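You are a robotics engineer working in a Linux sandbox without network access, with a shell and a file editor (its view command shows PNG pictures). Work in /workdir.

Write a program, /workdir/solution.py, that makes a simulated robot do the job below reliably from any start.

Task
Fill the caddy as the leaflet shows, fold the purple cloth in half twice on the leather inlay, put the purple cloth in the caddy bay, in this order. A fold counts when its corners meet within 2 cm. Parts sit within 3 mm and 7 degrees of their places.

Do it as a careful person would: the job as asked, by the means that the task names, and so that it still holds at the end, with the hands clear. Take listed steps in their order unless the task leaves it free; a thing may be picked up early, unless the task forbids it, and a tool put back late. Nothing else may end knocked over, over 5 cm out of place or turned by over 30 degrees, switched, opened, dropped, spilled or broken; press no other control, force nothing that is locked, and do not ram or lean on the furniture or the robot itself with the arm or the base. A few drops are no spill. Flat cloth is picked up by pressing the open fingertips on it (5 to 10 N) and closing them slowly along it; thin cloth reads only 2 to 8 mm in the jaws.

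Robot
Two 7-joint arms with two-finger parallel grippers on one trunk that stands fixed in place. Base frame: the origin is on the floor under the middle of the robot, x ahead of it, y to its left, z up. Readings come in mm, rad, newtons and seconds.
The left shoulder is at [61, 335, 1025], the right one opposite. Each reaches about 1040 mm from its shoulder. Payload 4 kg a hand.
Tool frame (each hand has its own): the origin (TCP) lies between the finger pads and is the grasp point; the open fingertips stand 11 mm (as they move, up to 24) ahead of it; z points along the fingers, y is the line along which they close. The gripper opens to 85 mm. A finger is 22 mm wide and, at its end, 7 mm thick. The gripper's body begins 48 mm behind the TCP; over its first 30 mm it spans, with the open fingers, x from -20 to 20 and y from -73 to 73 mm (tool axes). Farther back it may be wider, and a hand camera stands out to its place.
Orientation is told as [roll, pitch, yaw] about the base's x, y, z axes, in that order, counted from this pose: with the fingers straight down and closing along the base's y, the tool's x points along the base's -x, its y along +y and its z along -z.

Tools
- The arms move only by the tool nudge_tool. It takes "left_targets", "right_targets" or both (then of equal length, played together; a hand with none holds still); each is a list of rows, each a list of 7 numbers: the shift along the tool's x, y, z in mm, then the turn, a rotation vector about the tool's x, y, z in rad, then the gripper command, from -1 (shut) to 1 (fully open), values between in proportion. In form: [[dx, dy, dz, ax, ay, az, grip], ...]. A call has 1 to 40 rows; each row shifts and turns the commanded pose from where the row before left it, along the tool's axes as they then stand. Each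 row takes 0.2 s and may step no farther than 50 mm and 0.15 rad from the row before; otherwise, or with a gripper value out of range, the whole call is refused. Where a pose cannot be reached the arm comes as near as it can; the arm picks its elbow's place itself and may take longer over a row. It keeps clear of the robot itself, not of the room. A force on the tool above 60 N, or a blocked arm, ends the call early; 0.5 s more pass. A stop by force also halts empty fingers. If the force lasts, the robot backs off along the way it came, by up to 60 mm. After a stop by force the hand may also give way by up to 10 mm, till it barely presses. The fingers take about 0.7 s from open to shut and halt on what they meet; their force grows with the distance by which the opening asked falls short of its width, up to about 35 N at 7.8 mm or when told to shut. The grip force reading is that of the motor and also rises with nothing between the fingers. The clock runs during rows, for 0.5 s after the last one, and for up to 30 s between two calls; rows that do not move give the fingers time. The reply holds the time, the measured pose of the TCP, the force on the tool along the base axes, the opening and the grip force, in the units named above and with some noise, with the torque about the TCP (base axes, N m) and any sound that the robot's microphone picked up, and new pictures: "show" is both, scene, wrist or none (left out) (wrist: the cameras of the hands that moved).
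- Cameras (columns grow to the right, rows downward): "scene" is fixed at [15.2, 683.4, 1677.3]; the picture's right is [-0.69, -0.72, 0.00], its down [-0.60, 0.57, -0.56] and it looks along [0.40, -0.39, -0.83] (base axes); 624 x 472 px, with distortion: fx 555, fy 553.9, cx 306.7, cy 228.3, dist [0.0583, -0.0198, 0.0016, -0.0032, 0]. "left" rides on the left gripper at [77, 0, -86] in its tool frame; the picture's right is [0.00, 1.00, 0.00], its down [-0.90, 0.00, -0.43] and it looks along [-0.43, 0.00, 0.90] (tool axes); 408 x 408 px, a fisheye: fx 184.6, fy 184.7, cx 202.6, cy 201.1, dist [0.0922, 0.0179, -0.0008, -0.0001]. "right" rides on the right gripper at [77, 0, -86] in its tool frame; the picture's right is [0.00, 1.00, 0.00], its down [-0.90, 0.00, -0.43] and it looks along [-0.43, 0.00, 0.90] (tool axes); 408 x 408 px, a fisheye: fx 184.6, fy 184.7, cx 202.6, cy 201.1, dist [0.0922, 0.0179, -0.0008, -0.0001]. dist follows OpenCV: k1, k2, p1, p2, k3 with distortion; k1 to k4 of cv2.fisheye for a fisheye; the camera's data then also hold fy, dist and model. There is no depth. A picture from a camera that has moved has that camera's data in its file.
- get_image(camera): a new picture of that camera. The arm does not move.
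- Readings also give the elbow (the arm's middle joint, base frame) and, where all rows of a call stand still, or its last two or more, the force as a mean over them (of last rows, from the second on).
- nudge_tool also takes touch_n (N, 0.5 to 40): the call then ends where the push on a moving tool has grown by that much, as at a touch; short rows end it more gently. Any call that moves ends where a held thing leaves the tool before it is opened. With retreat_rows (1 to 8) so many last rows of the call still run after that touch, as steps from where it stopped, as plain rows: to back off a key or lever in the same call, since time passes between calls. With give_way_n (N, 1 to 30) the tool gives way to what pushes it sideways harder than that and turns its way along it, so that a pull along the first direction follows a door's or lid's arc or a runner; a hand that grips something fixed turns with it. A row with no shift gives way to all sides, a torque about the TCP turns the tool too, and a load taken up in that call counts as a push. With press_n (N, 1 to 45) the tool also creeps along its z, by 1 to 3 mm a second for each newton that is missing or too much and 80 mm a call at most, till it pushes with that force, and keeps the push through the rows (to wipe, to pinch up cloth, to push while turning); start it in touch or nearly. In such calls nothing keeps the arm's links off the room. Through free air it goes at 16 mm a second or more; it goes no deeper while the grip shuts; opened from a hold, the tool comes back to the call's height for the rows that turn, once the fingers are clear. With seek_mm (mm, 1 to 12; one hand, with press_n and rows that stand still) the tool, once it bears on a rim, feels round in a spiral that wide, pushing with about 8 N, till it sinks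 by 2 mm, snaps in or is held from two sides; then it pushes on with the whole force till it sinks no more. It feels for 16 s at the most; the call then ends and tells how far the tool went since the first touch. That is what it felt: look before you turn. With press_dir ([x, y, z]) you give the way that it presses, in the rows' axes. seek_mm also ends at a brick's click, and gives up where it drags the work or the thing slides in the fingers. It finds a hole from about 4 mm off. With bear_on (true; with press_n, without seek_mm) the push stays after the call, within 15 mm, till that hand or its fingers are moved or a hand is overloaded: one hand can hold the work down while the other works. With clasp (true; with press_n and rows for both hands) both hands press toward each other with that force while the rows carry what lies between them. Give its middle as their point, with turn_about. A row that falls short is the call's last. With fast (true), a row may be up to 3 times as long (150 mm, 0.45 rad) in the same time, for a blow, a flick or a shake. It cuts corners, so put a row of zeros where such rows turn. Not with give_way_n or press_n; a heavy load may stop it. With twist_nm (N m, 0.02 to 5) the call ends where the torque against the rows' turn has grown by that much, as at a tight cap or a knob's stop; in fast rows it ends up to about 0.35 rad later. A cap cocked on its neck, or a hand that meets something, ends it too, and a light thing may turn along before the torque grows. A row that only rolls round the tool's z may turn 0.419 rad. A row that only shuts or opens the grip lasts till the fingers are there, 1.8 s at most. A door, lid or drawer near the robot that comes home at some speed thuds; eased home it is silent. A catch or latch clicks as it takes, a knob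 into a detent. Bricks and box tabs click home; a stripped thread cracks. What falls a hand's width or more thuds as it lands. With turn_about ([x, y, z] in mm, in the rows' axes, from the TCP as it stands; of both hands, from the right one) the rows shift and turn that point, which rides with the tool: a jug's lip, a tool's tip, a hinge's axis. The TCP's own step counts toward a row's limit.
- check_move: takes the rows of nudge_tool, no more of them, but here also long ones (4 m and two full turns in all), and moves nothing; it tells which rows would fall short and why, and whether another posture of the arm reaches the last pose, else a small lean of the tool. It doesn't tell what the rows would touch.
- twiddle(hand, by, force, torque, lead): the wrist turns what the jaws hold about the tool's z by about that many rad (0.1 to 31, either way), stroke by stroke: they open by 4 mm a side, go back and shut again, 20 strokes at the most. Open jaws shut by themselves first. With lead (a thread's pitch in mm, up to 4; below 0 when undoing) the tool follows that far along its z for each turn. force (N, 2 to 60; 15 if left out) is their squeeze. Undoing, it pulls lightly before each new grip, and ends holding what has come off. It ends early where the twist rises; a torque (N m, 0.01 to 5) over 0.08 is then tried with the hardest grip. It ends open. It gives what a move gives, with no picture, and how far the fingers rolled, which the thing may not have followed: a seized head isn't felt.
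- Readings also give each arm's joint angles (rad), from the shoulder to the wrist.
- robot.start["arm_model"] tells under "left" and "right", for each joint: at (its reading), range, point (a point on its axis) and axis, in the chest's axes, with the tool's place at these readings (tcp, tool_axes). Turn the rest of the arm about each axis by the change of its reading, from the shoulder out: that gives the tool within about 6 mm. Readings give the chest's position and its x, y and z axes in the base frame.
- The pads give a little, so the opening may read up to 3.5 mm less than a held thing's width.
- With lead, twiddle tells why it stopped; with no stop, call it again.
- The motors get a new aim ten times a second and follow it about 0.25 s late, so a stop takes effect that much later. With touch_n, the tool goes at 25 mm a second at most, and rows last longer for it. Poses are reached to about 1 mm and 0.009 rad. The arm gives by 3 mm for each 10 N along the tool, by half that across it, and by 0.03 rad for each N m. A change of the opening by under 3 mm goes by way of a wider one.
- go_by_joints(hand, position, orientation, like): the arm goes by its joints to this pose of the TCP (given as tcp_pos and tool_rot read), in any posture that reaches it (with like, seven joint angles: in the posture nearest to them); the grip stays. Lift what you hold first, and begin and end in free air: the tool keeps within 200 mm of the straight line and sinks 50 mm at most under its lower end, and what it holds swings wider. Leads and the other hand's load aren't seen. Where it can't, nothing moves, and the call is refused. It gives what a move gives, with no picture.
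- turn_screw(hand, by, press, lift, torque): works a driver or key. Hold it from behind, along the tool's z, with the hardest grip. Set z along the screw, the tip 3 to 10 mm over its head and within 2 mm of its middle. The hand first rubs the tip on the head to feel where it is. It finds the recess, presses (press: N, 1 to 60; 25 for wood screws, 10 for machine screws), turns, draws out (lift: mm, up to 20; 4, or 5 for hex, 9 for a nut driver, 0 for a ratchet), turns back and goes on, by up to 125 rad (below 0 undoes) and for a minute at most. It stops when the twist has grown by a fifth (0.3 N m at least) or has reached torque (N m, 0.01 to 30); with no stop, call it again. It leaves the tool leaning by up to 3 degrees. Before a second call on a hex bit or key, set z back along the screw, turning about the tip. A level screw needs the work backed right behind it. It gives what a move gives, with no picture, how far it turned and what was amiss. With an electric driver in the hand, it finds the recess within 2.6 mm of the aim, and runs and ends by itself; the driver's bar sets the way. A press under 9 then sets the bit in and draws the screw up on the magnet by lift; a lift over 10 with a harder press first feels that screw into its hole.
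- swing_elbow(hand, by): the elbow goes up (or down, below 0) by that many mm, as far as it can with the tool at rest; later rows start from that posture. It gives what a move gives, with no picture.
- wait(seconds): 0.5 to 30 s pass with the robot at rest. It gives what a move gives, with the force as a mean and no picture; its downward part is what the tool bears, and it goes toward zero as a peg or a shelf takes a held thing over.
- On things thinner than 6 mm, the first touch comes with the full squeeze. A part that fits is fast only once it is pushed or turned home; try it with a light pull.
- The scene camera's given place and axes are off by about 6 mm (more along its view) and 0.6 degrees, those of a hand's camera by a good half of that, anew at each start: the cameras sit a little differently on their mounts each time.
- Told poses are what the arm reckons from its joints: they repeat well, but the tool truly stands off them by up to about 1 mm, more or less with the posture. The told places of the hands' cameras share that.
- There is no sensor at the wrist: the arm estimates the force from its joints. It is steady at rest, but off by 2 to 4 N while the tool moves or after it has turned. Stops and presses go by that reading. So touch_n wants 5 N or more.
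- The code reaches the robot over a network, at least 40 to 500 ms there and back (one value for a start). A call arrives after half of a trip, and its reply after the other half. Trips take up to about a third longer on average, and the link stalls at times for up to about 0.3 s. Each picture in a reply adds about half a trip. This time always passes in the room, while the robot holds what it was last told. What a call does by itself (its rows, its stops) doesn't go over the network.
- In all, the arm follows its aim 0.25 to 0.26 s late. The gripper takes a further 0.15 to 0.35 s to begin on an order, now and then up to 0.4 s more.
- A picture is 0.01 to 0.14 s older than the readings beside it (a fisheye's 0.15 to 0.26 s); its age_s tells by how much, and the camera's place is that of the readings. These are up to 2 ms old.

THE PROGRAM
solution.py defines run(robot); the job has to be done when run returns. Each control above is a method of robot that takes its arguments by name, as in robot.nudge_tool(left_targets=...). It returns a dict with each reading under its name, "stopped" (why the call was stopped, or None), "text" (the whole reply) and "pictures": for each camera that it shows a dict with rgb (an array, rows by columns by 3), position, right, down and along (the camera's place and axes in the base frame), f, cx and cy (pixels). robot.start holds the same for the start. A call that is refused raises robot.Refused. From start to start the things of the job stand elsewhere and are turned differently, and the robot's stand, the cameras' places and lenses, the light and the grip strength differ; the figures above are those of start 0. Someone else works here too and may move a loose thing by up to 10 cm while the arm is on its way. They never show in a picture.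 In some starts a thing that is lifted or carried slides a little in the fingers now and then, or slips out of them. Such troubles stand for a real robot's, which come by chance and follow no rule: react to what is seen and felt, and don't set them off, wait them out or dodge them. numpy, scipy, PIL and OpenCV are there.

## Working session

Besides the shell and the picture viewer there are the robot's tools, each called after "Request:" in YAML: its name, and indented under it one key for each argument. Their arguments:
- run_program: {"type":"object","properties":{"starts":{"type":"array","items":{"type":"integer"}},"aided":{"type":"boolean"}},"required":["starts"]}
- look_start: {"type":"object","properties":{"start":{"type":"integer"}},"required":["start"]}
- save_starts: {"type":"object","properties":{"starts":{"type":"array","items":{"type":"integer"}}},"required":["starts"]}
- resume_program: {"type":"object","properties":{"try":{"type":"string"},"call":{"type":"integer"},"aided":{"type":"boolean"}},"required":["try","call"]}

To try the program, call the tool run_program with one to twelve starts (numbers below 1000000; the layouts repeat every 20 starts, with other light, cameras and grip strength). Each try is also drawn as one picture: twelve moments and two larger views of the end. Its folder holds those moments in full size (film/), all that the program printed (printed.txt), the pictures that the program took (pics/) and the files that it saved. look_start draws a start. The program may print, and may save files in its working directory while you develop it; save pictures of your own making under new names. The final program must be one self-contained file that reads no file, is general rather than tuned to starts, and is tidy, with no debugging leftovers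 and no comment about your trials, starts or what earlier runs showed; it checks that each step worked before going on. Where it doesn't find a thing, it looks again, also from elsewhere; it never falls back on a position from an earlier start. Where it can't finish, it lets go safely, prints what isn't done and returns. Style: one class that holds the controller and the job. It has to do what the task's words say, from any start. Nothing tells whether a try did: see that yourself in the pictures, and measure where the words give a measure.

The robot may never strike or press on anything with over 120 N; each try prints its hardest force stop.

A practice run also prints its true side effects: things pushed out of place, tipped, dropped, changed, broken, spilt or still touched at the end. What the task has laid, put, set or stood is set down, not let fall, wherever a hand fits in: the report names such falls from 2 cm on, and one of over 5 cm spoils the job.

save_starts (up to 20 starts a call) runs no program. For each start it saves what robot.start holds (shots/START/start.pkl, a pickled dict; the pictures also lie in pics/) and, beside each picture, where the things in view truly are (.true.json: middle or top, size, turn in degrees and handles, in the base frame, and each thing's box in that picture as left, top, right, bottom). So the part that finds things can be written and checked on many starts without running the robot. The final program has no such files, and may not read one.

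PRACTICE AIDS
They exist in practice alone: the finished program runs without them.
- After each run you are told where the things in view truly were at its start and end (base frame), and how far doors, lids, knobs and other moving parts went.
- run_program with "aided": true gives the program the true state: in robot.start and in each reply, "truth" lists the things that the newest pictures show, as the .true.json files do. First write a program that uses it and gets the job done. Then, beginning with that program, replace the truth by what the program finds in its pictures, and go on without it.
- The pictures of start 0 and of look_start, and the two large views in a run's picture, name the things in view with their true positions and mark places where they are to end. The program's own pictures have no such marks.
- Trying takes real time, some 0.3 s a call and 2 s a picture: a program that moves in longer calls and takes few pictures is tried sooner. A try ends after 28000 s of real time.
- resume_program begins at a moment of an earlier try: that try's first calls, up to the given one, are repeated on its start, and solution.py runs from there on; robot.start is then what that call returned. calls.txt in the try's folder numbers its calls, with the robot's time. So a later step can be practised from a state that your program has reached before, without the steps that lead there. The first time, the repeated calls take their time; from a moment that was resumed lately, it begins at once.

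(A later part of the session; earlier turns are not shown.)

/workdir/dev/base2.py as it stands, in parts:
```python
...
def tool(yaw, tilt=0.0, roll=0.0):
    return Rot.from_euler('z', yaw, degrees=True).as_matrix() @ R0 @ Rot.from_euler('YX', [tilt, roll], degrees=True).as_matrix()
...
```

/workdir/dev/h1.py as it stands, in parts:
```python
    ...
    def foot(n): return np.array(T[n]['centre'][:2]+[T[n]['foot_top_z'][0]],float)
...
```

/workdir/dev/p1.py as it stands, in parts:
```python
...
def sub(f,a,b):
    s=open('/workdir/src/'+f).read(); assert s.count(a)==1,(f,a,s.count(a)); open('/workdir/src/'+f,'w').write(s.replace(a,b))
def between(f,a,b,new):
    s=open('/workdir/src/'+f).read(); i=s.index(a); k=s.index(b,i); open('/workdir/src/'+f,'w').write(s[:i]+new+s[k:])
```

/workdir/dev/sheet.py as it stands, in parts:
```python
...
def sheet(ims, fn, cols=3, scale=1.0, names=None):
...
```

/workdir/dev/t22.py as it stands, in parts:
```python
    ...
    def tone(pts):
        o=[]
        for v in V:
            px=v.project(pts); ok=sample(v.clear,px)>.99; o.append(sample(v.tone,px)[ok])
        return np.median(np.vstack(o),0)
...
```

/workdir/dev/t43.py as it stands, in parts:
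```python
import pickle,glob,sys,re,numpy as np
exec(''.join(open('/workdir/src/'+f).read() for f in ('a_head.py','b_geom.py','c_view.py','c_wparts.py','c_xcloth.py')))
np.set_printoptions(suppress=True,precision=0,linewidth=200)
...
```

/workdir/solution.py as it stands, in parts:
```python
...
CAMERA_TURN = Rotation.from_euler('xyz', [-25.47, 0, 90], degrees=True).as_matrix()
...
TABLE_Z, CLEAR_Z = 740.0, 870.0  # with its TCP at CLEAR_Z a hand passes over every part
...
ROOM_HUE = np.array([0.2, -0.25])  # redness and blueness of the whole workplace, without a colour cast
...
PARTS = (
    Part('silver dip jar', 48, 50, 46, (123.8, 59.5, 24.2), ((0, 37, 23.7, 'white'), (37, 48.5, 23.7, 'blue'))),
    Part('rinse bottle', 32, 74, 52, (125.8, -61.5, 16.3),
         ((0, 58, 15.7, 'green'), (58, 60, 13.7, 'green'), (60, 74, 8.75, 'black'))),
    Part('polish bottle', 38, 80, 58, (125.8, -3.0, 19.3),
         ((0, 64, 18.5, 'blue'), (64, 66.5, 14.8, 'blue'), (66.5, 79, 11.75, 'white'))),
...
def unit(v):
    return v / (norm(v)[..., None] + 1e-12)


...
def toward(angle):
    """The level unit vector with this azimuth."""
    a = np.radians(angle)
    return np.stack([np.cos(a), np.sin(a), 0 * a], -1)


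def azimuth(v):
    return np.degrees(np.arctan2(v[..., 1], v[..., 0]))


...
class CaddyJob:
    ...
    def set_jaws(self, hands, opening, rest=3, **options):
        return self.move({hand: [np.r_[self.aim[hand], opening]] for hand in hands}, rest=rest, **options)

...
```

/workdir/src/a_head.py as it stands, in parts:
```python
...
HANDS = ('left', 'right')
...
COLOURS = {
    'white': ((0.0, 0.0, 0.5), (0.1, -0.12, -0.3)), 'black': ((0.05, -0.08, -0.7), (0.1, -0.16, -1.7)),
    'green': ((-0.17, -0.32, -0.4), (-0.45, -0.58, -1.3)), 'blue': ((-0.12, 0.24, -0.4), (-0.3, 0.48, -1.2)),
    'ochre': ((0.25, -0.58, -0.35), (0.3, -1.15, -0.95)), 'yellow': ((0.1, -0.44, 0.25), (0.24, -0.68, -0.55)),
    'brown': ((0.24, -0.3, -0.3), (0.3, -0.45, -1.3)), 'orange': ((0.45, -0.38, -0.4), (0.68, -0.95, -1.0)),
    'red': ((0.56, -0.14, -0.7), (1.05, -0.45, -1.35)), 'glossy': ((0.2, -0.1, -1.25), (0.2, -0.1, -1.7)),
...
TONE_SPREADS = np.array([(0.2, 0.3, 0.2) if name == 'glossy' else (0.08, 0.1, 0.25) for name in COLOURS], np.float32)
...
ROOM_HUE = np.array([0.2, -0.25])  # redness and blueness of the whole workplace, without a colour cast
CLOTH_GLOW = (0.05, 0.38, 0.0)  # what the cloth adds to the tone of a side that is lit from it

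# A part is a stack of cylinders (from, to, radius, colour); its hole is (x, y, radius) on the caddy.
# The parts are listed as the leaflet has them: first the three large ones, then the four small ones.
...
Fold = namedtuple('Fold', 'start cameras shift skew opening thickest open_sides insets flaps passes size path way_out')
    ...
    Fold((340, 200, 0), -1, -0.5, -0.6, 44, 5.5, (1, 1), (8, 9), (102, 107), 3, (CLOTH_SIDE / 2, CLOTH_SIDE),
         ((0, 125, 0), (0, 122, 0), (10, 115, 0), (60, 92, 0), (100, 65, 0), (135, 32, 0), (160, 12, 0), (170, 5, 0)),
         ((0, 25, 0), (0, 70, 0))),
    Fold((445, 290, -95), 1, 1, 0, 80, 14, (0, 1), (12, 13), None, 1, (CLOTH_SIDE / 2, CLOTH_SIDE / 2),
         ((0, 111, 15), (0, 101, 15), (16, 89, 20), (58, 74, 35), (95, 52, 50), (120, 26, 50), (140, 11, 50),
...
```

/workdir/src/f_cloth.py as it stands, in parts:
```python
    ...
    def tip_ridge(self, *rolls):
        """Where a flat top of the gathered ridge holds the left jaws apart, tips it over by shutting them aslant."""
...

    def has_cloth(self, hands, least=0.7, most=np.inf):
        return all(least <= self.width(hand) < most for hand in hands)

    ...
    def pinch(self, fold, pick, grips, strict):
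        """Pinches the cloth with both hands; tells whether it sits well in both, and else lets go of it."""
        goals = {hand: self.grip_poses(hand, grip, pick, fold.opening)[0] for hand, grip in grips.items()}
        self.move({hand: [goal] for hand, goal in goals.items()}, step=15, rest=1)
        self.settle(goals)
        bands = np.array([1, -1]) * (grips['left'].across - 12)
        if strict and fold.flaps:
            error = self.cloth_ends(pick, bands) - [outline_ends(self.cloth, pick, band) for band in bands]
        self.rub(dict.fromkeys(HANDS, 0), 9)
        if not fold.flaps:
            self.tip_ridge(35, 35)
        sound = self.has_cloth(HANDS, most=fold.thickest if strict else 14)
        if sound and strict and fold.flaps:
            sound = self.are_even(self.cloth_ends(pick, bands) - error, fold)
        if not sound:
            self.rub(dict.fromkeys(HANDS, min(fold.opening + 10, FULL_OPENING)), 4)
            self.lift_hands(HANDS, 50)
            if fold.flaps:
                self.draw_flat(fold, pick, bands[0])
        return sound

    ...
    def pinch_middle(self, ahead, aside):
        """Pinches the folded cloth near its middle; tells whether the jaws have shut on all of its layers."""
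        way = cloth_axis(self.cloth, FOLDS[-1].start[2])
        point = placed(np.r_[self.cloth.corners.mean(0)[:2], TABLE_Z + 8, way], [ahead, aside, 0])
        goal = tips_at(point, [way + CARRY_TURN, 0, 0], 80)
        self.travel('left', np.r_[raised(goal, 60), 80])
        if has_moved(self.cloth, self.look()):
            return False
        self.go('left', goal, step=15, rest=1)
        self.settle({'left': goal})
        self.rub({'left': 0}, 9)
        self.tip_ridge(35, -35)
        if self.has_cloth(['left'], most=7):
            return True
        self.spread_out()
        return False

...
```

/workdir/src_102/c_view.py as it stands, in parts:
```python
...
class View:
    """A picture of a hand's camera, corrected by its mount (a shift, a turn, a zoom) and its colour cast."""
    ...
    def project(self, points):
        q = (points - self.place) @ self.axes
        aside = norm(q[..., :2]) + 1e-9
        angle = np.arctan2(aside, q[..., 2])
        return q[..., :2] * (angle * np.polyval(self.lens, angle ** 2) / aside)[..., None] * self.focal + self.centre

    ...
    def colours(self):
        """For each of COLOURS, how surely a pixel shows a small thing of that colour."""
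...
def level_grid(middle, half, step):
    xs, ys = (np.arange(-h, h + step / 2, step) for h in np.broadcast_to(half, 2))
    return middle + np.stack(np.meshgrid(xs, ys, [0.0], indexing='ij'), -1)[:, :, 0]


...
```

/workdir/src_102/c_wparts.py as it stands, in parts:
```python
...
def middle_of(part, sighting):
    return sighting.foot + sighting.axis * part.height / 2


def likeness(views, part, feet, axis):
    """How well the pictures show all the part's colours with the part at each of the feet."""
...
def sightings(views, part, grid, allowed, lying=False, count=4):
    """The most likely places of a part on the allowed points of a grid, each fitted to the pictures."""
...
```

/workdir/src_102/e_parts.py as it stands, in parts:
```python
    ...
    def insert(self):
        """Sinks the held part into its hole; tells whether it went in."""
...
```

View /workdir/v/a.png

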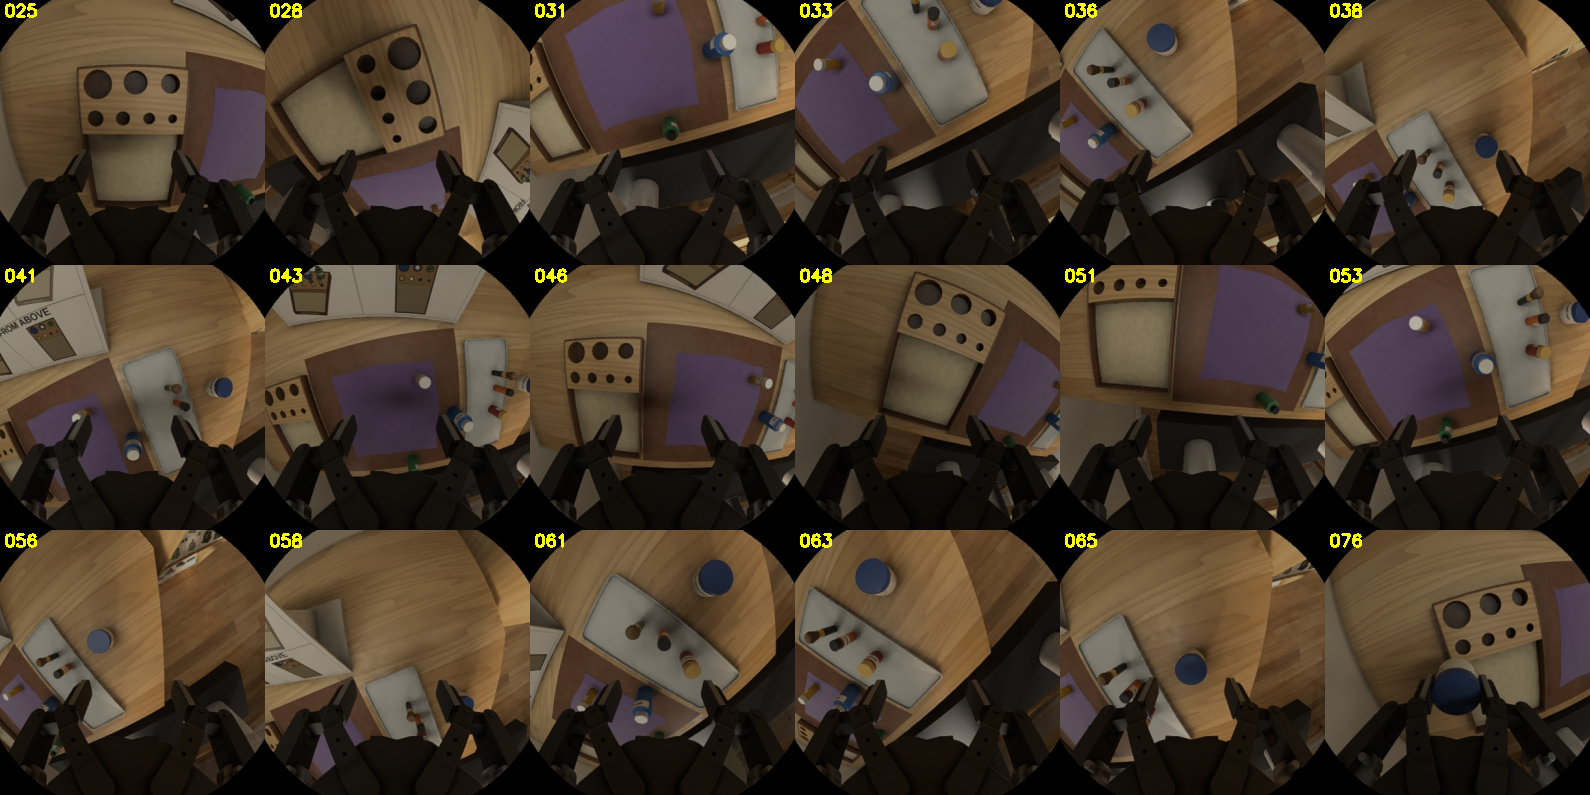

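```bash
cd /workdir; python - <<'P'
import sys,glob,json,numpy as np,os
sys.path.insert(0,'/workdir/dev')
from sheet import sheet
from PIL import Image
F=sorted(glob.glob('/workdir/runs/105_start808/pics/*_left.png'))
F=F[24:36]
sheet([np.clip(np.array(Image.open(f).convert('RGB'))*1.6,0,255).astype(np.uint8) for f in F],'/workdir/v/a.png',6,0.65,[os.path.basename(f)[:3] for f in F])
P
sed -n '/def grasp(/,/def in_the_way(/p' src/e_parts.py | head -120; cat src/c_wparts.py | sed -n '/^def part_score\|^def sightings/,$p' | head -50
```

```text
    def grasp(self, part):
        """Takes a part and lifts it, after a last look from right above it."""
        opening = min(part.width + 24, FULL_OPENING)
        for leeway in (3.5, 8):
            views = self.locate(part)
            seen, goal = self.seen[part], self.grasp_pose(part, opening)
            self.travel('left', np.r_[raised(goal, CLEAR_Z - 15 - goal[2]), opening])
            views.append(self.look())
            check = fit_part(views[-1:], part, seen.foot, seen.axis)
            if check.score > 0.4 / leeway and norm((check.foot - seen.foot)[:2]) < leeway:
                break
        else:
            raise Trouble(f'the {part.name} has moved')
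        self.seen[part] = fit_part(views, part, seen.foot, seen.axis, 3.0)
        goal[:2] += (middle_of(part, self.seen[part]) - middle_of(part, seen))[:2]
        if self.feel('left', goal, 6) and self.pose('left')[2] > goal[2] + 4:
            raise Trouble(f'the fingers met something at the {part.name}')
        self.settle({'left': goal})
        self.set_jaws(['left'], 0, rest=4)
        self.check_hold(part)
        seen, offset = self.seen[part], self.pose('left')[:3] - self.seen[part].foot
        turn = 90 * np.sign(seen.axis @ toward(goal[3])) * (seen.axis[2] < 0.5)
        forward = toward(goal[3]) if turn == 0 else -np.sign(turn) * UP
        self.held = Hold(part, goal[4] + turn, offset @ forward, offset @ seen.axis)
        self.go('left', raised(goal, self.carry_height() - goal[2]), step=25)
        self.check_hold(part)

    def lying_grasps(self, part, seen):
        """Grasps from which a quarter turn of the wrist stands a lying part up."""
        point, poses = seen.foot + seen.axis * (part.height - 18), []
        for turn, tilts in ((0, (-25, -15)), (180, (55, 65))):
            for tilt in tilts:
                angles = [self.facing('left', point, azimuth(seen.axis) + turn), tilt, 0]
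                lowest = tips_at(np.r_[point[:2], seen.foot[2] - part.width / 2 + 3], angles, part.width)
                poses.append(lowest if lowest[2] > point[2] else np.r_[point, angles])
        return np.array(poses)

    def carry_height(self):
        return max(CLEAR_Z - 15, TABLE_Z + 95 + self.held.up)

    def holding_at(self, foot, headings):
        """The poses that hold the part upright with its foot at a point."""
        poses = poses_at(foot + self.held.up * UP, headings, [self.held.tilt])
        poses[:, :3] += self.held.ahead * toward(poses[:, 3])
        return poses

    def release(self):
        """Opens the fingers a little and draws them up and off the part."""
        part, self.held = self.held.part, None
        self.set_jaws(['left'], part.width + 9)
        pose = self.aim['left']
        self.go('left', raised(pose, 40), np.r_[raised(pose, CLEAR_Z - pose[2]), FULL_OPENING], step=25)

    def set_down(self):
        """Stands the held part on a free place of the inlay."""
        part = self.held.part
        feet = placed(self.inlay, level_grid(np.zeros(3), 150, 60).reshape(-1, 3))
        feet = feet[norm((feet[:, None] - self.obstacles(part))[..., :2]).min(1) > 60]
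        turns = np.arange(-120, 121, 20)
        poses = np.vstack([self.holding_at(foot, self.bearing('left', foot) + turns) for foot in feet])
        away = norm((poses - self.aim['left'])[:, :2]) / 1500 + abs(poses[:, 3] - self.aim['left'][3]) / 400
        goal = self.best_hold(part, poses, FULL_OPENING, away + norm((poses[:, :3] - self.inlay[:3])[:, :2]) / 400)
        self.travel('left', raised(goal, self.carry_height() - goal[2]), step=30)
        self.go('left', raised(goal, 15), step=20)
        self.feel('left', raised(goal, -15), 6)
        self.seen[part] = Sighting(np.r_[goal[:2], TABLE_Z], UP, 1.0, 0.0)
        self.release()

    def insert(self):
        """Sinks the held part into its hole; tells whether it went in."""
        part = self.held.part
        headings = self.bearing('left', self.hole(part)) + np.arange(-105, 106, 15)
        poses = self.holding_at(self.hole(part) - HOLE_DEPTH * UP, headings)
        angles = self.best_hold(part, poses, part.width + 9, abs(headings - self.aim['left'][3]) / 300)[3:]
        for _ in range(3):
            behind = self.hole(part) - (77 + angles[1] / 2) * toward(angles[0])
            self.travel('left', np.r_[behind[:2], self.carry_height(), angles], step=30)
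            view = self.look()
            self.check_hold(part)
            spot, _, share = fit_caddy([view], self.caddy, [part])
            if share > 0.6 and norm(spot[:2] - self.caddy[:2]) < 3:
                break
            self.find_holes(view)
        else:
            raise Trouble(f'the hole of the {part.name} is not clear')
        self.caddy = spot
        rim = self.holding_at(self.hole(part), angles[:1])[0]
        self.go('left', raised(rim, self.carry_height() - rim[2]), raised(rim, 10), step=20)
        self.settle({'left': raised(rim, 10)})
        self.feel('left', raised(rim, -HOLE_DEPTH - 8))
        if self.pose('left')[2] > rim[2] - 15:
            down = [float(x) for x in -UP @ tool_axes(rim)]
            self.move({'left': [self.aim['left']]}, rest=2, press_n=10, seek_mm=6, press_dir=down)
        self.check_hold(part)
        if self.pose('left')[2] > rim[2] - 12:
            self.go('left', raised(rim, self.carry_height() - rim[2]), step=20)
            return False
        self.release()
        return True

    def check_caddy(self):
        """Puts each part whose hole shows empty back among the waiting ones."""
        view = self.look(camera_over(placed(self.caddy, [20, 0, 0]), CLEAR_Z + 30, [0, 15, 0]))
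        self.waiting = [part for part in PARTS if fit_caddy([view], self.caddy, [part])[2] > 0.85]
        if self.waiting:
            raise Trouble(f'the {self.waiting[0].name} is not in its hole')

    def in_the_way(self, part):
def sightings(views, part, grid, allowed, lying=False, count=4):
    """The most likely places of a part on the allowed points of a grid, each fitted to the pictures."""
    axes = toward(np.arange(0, 360, 15.0)) if lying else [UP]
    feet = np.array([grid + lying * (UP * part.width / 2 - axis * part.height / 2) for axis in axes])
    radius = round((part.width / 2 + 16) / norm(grid[1, 0] - grid[0, 0]))
    ring = cv2.circle(np.zeros((2 * radius + 1,) * 2, np.uint8), (radius, radius), radius, 1)
    scores = np.zeros(feet.shape[:-1], np.float32)
    for score, starts, axis in zip(scores, feet, axes):
        score[allowed] = likeness(views, part, starts[allowed], axis)
        score -= 0.6 * cv2.dilate(score, ring)
    found = []
    for _ in range(count):
        best = np.unravel_index(scores.argmax(), scores.shape)
        found.append(fit_part(views, part, feet[best], axes[best[0]], 12.0))
        scores[:, norm(grid - grid[best[1:]]) < 25] = -1
    return sorted(found, key=lambda sighting: -sighting.score)
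```

View /workdir/v/a.png

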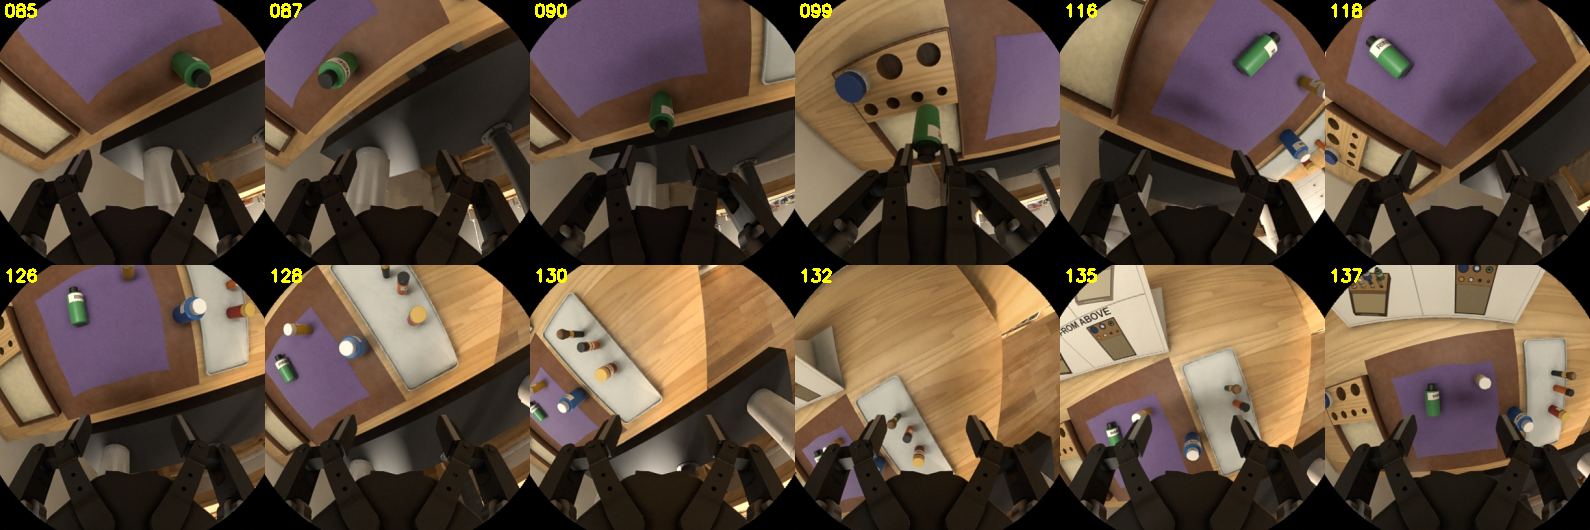

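```bash
cd /workdir; sed -n '1,62p' src/c_wparts.py; grep -n "class View" -A48 src/c_view.py; sed -n 1,30p src/e_parts.py | grep -n "cast"; sed -n '88,112p' runs/105_start808/calls.txt | cut -c1-150 | head -30
```

```text
# ---------------------------------------------------------------- the parts

def middle_of(part, sighting):
    return sighting.foot + sighting.axis * part.height / 2


def likeness(views, part, feet, axis):
    """How well the pictures show all the part's colours with the part at each of the feet."""
    body, top = part.bands[0], part.bands[-1]
    spots = [(height, *body[2:]) for height in np.linspace(5, body[1] - LABEL_DEPTH, 3)] + [(top[1], 0, top[3])]
    spots += [(low + (high - low) * share, radius, name)
              for low, high, radius, name in part.bands if name != body[3] for share in (0.4, 0.7)]
    heights, radii, names = map(np.array, zip(*spots))
    kinds, groups = [list(COLOURS).index(name) for name in names], np.unique(names)[:, None] == names
    total, weights = 0.15, 1.0
    for view in views:
        sight = view.place - feet - axis * part.height / 2
        outward = unit(sight - (sight @ axis)[:, None] * axis)
        normals = np.where(radii[:, None] > 0, outward[:, None], axis)
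        points = feet[:, None] + heights[:, None] * axis + radii[:, None] * normals
        column, row = np.moveaxis(np.clip(np.rint(view.project(points)), 0, len(view.clear) - 1).astype(int), -1, 0)
        weight = view.clear[row, column] * ramp((normals * unit(view.place - points)).sum(-1), 0.1, 0.4)
        weight *= np.minimum(400 / norm(sight), 1.5)[:, None] ** 2
        total, weights = total + groups @ (weight * view.colours[row, column, kinds]).T, weights + groups @ weight.T
    return np.prod(total / weights, axis=0) ** (1 / len(groups))


def first_hit(bands, eye, rays):
    """For rays from the eye, in the part's frame: the band that each meets (-1 for none) and how far off."""
    low, high, radius = (np.array([band[i] for band in bands])[:, None] for i in range(3))
    flat, inward = (rays[:, :2] ** 2).sum(1) + 1e-12, -rays[:, :2] @ eye[:2]
    square = inward ** 2 - flat * (eye[:2] @ eye[:2] - radius ** 2)
    root, ends = np.sqrt(np.maximum(square, 0)), (np.array([low, high]) - eye[2]) / (rays[:, 2] + 1e-12)
    near, far = np.maximum((inward - root) / flat, ends.min(0)), np.minimum((inward + root) / flat, ends.max(0))
    near = np.where((square > 0) & (near < far), near, np.inf)
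    return np.where(np.isfinite(near.min(0)), near.argmin(0), -1), near.min(0)


def outline(part, foot, axis, place):
    """The points where a camera at the place sees the part's colour change, and the way across each edge."""
    outward = unit(np.cross(axis, np.cross(place - foot, axis)))
    frame = np.array([outward, np.cross(axis, outward), axis])
    eye, points, tangents = frame @ (place - foot), [], []
    for low, high, radius, _ in part.bands:
        ring = toward(np.arange(0, 360, 115 / radius))
        points += [radius * ring + low * UP, radius * ring + high * UP]
        tangents += [np.cross(UP, ring)] * 2
        if eye[0] > radius:
            heights = np.arange(low + 1, high, 2 * norm(eye) / eye[0])[:, None]
            for side in (-1, 1):
                points.append(radius * toward(side * np.degrees(np.arccos(radius / eye[0]))) + heights * UP)
                tangents.append(np.ones_like(heights) * UP)
    points = np.vstack(points)
    across = unit(np.cross(points - eye, np.vstack(tangents)))
    names = np.array([band[3] for band in part.bands] + ['none'])
    one, other = (names[first_hit(part.bands, eye, unit(points + d * across - eye))[0]] for d in (-0.4, 0.4))
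    keep = (one != other) & (first_hit(part.bands, eye, unit(points - eye))[1] > norm(points - eye) - 1)
    return foot + points[keep] @ frame, across[keep] @ frame


5:class View:
6-    """A picture of a hand's camera, corrected by its mount (a shift, a turn, a zoom) and its colour cast."""
7-
8-    def __init__(self, reply, mount, cast, hand='left'):
9-        picture = reply['pictures'][hand]
10-        self.rgb = cv2.GaussianBlur(np.asarray(picture['rgb'], np.float32), (0, 0), 0.6)
11-        self.told_focal = np.array([picture['f'], picture['fy']])
12-        self.centre = np.array([picture['cx'], picture['cy']])
13-        self.lens = np.r_[picture['dist'][3::-1], 1.0]
14-        self.told = np.array([picture['right'], picture['down'], picture['along']]).T
15-        self.tcp, self.tool = np.array(reply[hand + '_tcp_pos']), self.told @ CAMERA_TURN.T
16-        self.remount(mount)
17-        self.clear = self.clear_part(reply[hand + '_grip_width'])
18-        self.neutral = np.float32([*cast, np.log(np.percentile(self.rgb[self.clear > 0].mean(-1), 70) + 8)])
19-        self.tone = self.tone_of(self.rgb)
20-
21-    def remount(self, mount):
22-        self.place = self.tcp + self.tool @ (CAMERA_PLACE + mount[:3])
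23-        self.axes = self.told @ Rotation.from_rotvec(mount[3:6], degrees=True).as_matrix()
24-        self.focal = self.told_focal * (1 + mount[6])
25-
26-    def project(self, points):
27-        q = (points - self.place) @ self.axes
28-        aside = norm(q[..., :2]) + 1e-9
29-        angle = np.arctan2(aside, q[..., 2])
30-        return q[..., :2] * (angle * np.polyval(self.lens, angle ** 2) / aside)[..., None] * self.focal + self.centre
31-
32-    def on_level(self, pixels, z):
33-        """Where the pixels' rays meet the height z."""
34-        flat = (pixels - self.centre) / self.focal
35-        angles = np.linspace(0, 1.6, 800)
36-        angle = np.interp(norm(flat), angles * np.polyval(self.lens, angles ** 2), angles)[..., None]
37-        rays = np.concatenate([unit(flat) * np.sin(angle), np.cos(angle)], -1) @ self.axes.T
38-        return self.place + rays * ((z - self.place[2]) / np.minimum(rays[..., 2:], -1e-3))
39-
40-    def clear_part(self, opening):
41-        """1 where the picture shows the room, 0 on the hand and outside the lens."""
42-        mask = np.zeros(self.rgb.shape[:2], np.uint8)
43-        cv2.circle(mask, tuple(map(int, self.centre)), int(1.18 * self.focal[0]), 1, -1)
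44-        tip, half = tip_length(opening), opening / 2
45-        cuts = [(12, half - 1, half + 9, tip + 1), (12, half - 1, half + 14, tip - 36),
46-                (20, 0.8 * half - 3, half + 24, tip - 48), (21, 12, 68, -70)]
47-        mask[int(self.centre[1] + 0.6 * self.focal[1]):] = 0
48-        for side, pair in product((-1, 1), zip(cuts, cuts[1:])):
49-            corners = np.array([(x, side * y, z) for wide, *ys, z in pair for x in (-wide, wide) for y in ys])
50-            pixels = self.project(self.tcp + corners @ self.tool.T)
51-            cv2.fillConvexPoly(mask, cv2.convexHull(pixels.astype(np.int32)), 0)
52-        return mask.astype(np.float32)
53-
10:        self.cast = np.median(view.tone[view.clear > 0, :2], 0) - ROOM_HUE
88 229.6 s nudge_tool
89 230.8 s nudge_tool
90 232.5 s nudge_tool
91 234.3 s nudge_tool
92 237.0 s nudge_tool
93 237.8 s nudge_tool
94 241.3 s nudge_tool
95 242.2 s nudge_tool
96 245.3 s nudge_tool
97 246.2 s nudge_tool
98 247.7 s nudge_tool
99 248.8 s nudge_tool
100 251.7 s nudge_tool
101 253.8 s nudge_tool
102 254.7 s nudge_tool
103 256.5 s nudge_tool
104 257.4 s nudge_tool
105 259.2 s nudge_tool
106 260.1 s nudge_tool
107 262.4 s nudge_tool
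108 263.3 s nudge_tool
109 265.3 s nudge_tool
110 266.2 s nudge_tool
111 268.1 s nudge_tool
112 269.0 s nudge_tool
```

```bash
cd /workdir; sed -n '63,96p' src/c_wparts.py; sed -n '/def tone_of/,/def purple/p' src/c_view.py; cat > dev/t45.py <<'P'
import sys,glob,json,numpy as np
from PIL import Image
exec(open('/workdir/solution.py').read())
def load(run,n,cast=np.zeros(2)):
    f='/workdir/runs/%s/pics/%03d_left'%(run,n); d=json.load(open(f+'.json')); d['rgb']=np.array(Image.open(f+'.png').convert('RGB'))
    told=np.array([d['right'],d['down'],d['along']]).T; tool=told@CAMERA_TURN.T
    return View({'pictures':{'left':d},'left_tcp_pos':np.array(d['position'])-tool@[77,0,-86],'left_grip_width':85},np.zeros(7),cast)
run='105_start808'
v=load(run,12); cast=np.median(v.tone[v.clear>0,:2],0)-ROOM_HUE; print(cast)
part=PARTS[1]
for ns in ((116,118),(126,128,135,137)):
    views=[load(run,n,cast) for n in ns]
    grid=level_grid(np.r_[479,257,TABLE_Z+2],130,4.0)
    for lying in (0,1):
        S=sightings(views,part,grid,np.ones(grid.shape[:2],bool),lying)
        print(ns,lying,[(middle_of(part,s).round().tolist(),round(float(azimuth(s.axis))),round(float(s.score),2),round(float(s.contrast),2)) for s in S[:2]])
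    ax=toward(5.); foot=np.array([479,257,756])-37*ax
    print('likeness',likeness(views,part,foot[None],ax))
    for v in views[:2]:
        out=unit(v.place-foot-((v.place-foot)@ax)*ax)
        for h,r in ((10,15.7),(25,15.7),(65,8.7),(70,8.7)):
            c,r_=np.rint(v.project(foot+h*ax+r*out)).astype(int); print('   ',h,v.tone[r_,c].round(2),v.colours[r_,c,[1,2]].round(2))
P
python dev/t45.py
```

```text
def fit_part(views, part, foot, axis, span=6.0):
    """Moves a standing part (also up and down) or a lying one (also round) onto the edges in the pictures."""
    lying, middle = axis[2] < 0.5, foot + axis * part.height / 2
    edges = []
    for view in views:
        points, across = outline(part, foot, axis, view.place)
        pixels = view.project(points)
        clear = sample(cv2.erode(view.clear, np.ones((7, 7))), pixels) > 0.99
        if clear.sum() > 12:
            edges.append((view, points[clear] - middle, unit(view.project(points + 0.1 * across) - pixels)[clear]))

    def contrast(shifts, turn=0.0):
        total = 0.0
        for view, points, across in edges:
            pixels = view.project(middle + shifts[..., None, :] + points @ yawed(turn).T)
            total += np.sqrt(norm(sample(view.rgb, pixels + across) - sample(view.rgb, pixels - across)) + 4).mean(-1)
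        return total / len(edges)

    def moved(change):
        return (change * [1, 1, 0], change[2]) if lying else (change, 0.0)

    if not edges:
        return Sighting(foot, axis, 0.0, 0.0)
    shifts = level_grid(np.zeros(3), span, 1.5).reshape(-1, 3)
    first = shifts[((contrast(shifts) - 2) * np.sqrt(likeness(views, part, foot + shifts, axis))).argmax()]
    stiffness = 0.002 if lying else 0.015
    best = minimize(lambda change: stiffness * change[2] ** 2 - contrast(*moved(change)), first, method='Nelder-Mead',
                    options=dict(initial_simplex=np.vstack([first, first + np.diag([0.8, 0.8, 2])]), xatol=0.05))
    shift, turn = moved(best.x)
    axis = yawed(turn) @ axis
    foot = middle + shift - axis * part.height / 2
    return Sighting(foot, axis, likeness(views, part, foot[None], axis)[0] * (-best.fun - 3) / 4, -best.fun)


    def tone_of(self, rgb):
        """Redness, blueness and lightness, as logarithms."""
        red, green, blue = np.moveaxis(np.log(rgb.astype(np.float32) + 8), -1, 0)
        return np.dstack([red - green, blue - green, (red + green + blue) / 3]) - self.neutral

    @cached_property
    def ground(self):
        """The tone that the picture would have without the small things in it."""
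        scale = min(1.0, 21 * max(self.place[2] - TABLE_Z - 60, 80) / (95 * self.focal[0]))
        small = cv2.resize(np.dstack([self.rgb, self.clear]), None, fx=scale, fy=scale, interpolation=cv2.INTER_AREA)
        neutral = np.indices(small.shape[:2]).sum(0)[..., None] % 2 * 255
        median = cv2.medianBlur(np.where(small[..., 3:] > 0.5, small[..., :3], neutral).astype(np.uint8), 21)
        return self.tone_of(cv2.resize(median, self.clear.shape[::-1]))

    @cached_property
    def colours(self):
        """For each of COLOURS, how surely a pixel shows a small thing of that colour."""
        pale, deep = np.array(list(COLOURS.values()), np.float32).transpose(1, 0, 2)
        span, match = (deep - pale) / TONE_SPREADS, 0.0
        glow = ramp(self.ground[..., 1:2], -0.05, 0.25) * np.float32(CLOTH_GLOW)
        for tone in (self.tone, self.tone - glow):
            off = (tone[:, :, None] - pale) / TONE_SPREADS
            along = np.clip((off * span).sum(-1) / (span * span).sum(-1), 0, 1)
            match = np.maximum(match, np.exp(-0.25 * ((off - along[..., None] * span) ** 2).sum(-1)))
        stands_out = ramp(norm((self.tone - self.ground) / [0.1, 0.13, 0.3]), 0.5, 1.5)[..., None]
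        return match * np.maximum(stands_out, LEAST_STANDING_OUT)

    @cached_property
    def dark(self):
        return ramp(self.ground[..., 2] - self.tone[..., 2], 0.1, 0.5)

    @cached_property
    def blueness(self):
        return self.tone[..., 1].copy()

    @cached_property
    def purple(self):
[ 0.01695113 -0.05744934]
(116, 118) 0 [([519.0, 256.0, 778.0], 0, 0.01, 3.57), ([494.0, 269.0, 778.0], 0, 0.01, 3.26)]
(116, 118) 1 [([479.0, 257.0, 758.0], -9, 0.14, 5.65), ([479.0, 259.0, 758.0], -22, 0.06, 4.71)]
likeness [0.14074742]
    10 [-0.34 -0.3   0.2 ] [0.   0.08]
    25 [-0.32 -0.27  0.21] [0.   0.09]
    65 [-0.11 -0.18 -1.38] [0.23 0.11]
    70 [ 0.18  0.29 -0.61] [0.74 0.01]
    10 [-0.5  -0.44 -0.08] [0.   0.03]
    25 [-0.48 -0.42  0.03] [0.   0.02]
    65 [-0.22 -0.27 -0.07] [0.   0.54]
    70 [ 0.14  0.07 -0.78] [0.41 0.04]
(126, 128, 135, 137) 0 [([484.0, 258.0, 779.0], 0, 0.03, 4.51), ([503.0, 253.0, 780.0], 0, 0.02, 4.2)]
(126, 128, 135, 137) 1 [([480.0, 258.0, 758.0], -8, 0.27, 5.82), ([482.0, 261.0, 758.0], -23, 0.21, 5.4)]
likeness [0.4016566]
    10 [-0.51 -0.45 -0.16] [0.   0.03]
    25 [-0.5  -0.43 -0.05] [0.   0.02]
    65 [-0.11 -0.15  0.31] [0.01 0.06]
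    70 [ 0.11  0.09 -0.82] [0.41 0.06]
    10 [-0.48 -0.41 -0.64] [0.   0.29]
    25 [-0.48 -0.43 -0.47] [0.   0.18]
    65 [-0.12 -0.19 -0.2 ] [0.09 0.5 ]
    70 [ 0.02 -0.   -0.43] [0.62 0.43]
```

```bash
cd /workdir; python - <<'P'
exec(open('/workdir/dev/p1.py').read())
sub('a_head.py',"Fold((445, 290, -95), 1, 1, 0, 80,","Fold((445, 290, -95), 1, 1, -0.6, 80,")
sub('a_head.py',"         ((0, 125, 0), (0, 122, 0), (10, 115, 0), (60, 92, 0), (100, 65, 0), (135, 32, 0), (160, 12, 0), (170, 5, 0)),\n         ((0, 25, 0), (0, 70, 0))),",
 "         ((0, 125, 0), (0, 120, 0), (10, 112, 0), (50, 105, 0), (90, 88, 0), (125, 62, 0), (158, 30, 0), (180, 12, 0),\n          (190, 5, 0)), ((0, 25, 0), (0, 70, 0))),")
sub('a_head.py',"that is lit from it\n","that is lit from it\nTOP_LIGHT = (0.0, 0.0, 0.55)  # what a side gains when its part lies, so that it is lit from above\n")
between('c_view.py',"    @cached_property\n    def colours(self):","        pale, deep =",'''    def colour_match(self, gain):
        """For each of COLOURS, how surely a pixel shows a small thing of that colour, with a gain of tone."""
''')
sub('c_view.py',"off = (tone[:, :, None] - pale) / TONE_SPREADS","off = (tone[:, :, None] - pale - np.float32(gain)) / TONE_SPREADS")
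sub('c_view.py',"    @cached_property\n    def dark(self):",'''    @cached_property
    def colours(self):
        return self.colour_match(0)

    @cached_property
    def lying_colours(self):
        return np.maximum(self.colours, self.colour_match(TOP_LIGHT))

    @cached_property
    def dark(self):''')
sub('c_wparts.py',"        total, weights = total + groups @ (weight * view.colours[row, column, kinds]).T, weights + groups @ weight.T\n",
"        colours = view.lying_colours if axis[2] < 0.5 else view.colours\n        total, weights = total + groups @ (weight * colours[row, column, kinds]).T, weights + groups @ weight.T\n")
sub('f_cloth.py',"    def has_cloth(self, hands, least",'''    def firm_up(self, hands):
        """Gives shut jaws the time to bed into the cloth."""
        self.set_jaws(hands, 0, rest=5)

    def has_cloth(self, hands, least''')
sub('f_cloth.py',"        if not fold.flaps:\n            self.tip_ridge(35, 35)\n","        self.firm_up(HANDS)\n        if not fold.flaps:\n            self.tip_ridge(35, 35)\n")
sub('f_cloth.py',"        self.tip_ridge(35, -35)\n","        self.tip_ridge(35, -35)\n        self.firm_up(['left'])\n")
P
./mk.sh; awk 'length>120{print FILENAME": "FNR}' solution.py; python dev/t45.py | grep "^("; cat >> dev/t45.py <<'P'
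views=[load(run,n,cast) for n in (31,33,36,38,41,43)]
grid=level_grid(np.r_[450,0,TABLE_Z+2],(220,300),4.0) if 0 else level_grid(np.r_[450,0,TABLE_Z+2],np.array([220.,300]),4.0)
for p in PARTS:
    print('##',p.name,[(middle_of(p,s)[:2].round().tolist(),round(float(s.score),2)) for lying in (0,1) for s in sightings(views,p,grid,np.ones(grid.shape[:2],bool),lying)[:1]])
P
python dev/t45.py | grep "##"
```

```text
(116, 118) 0 [([519.0, 256.0, 778.0], 0, 0.01, 3.57), ([494.0, 269.0, 778.0], 0, 0.01, 3.26)]
(116, 118) 1 [([479.0, 257.0, 758.0], -9, 0.34, 5.65), ([534.0, 239.0, 758.0], 150, 0.09, 4.54)]
(126, 128, 135, 137) 0 [([484.0, 258.0, 779.0], 0, 0.03, 4.51), ([503.0, 253.0, 780.0], 0, 0.02, 4.2)]
(126, 128, 135, 137) 1 [([480.0, 258.0, 758.0], -8, 0.42, 5.82), ([461.0, 261.0, 758.0], 173, 0.04, 5.3)]
## silver dip jar [([447.0, -188.0], 0.66), ([399.0, 56.0], 0.12)]
## rinse bottle [([269.0, 191.0], 0.27), ([244.0, 199.0], 0.09)]
## polish bottle [([401.0, 62.0], 0.47), ([443.0, -194.0], 0.13)]
## rouge stick [([387.0, -62.0], 0.5), ([387.0, -60.0], 0.08)]
## wax stick [([449.0, -72.0], 0.64), ([472.0, -66.0], 0.24)]
## swab tube [([507.0, 143.0], 0.62), ([392.0, -82.0], 0.13)]
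## dusting brush [([493.0, -62.0], 0.6), ([219.0, 219.0], 0.23)]
```

```bash
cd /workdir; cp solution.py final_106.py; cp -r src src_106
```

```text
(no output)
```

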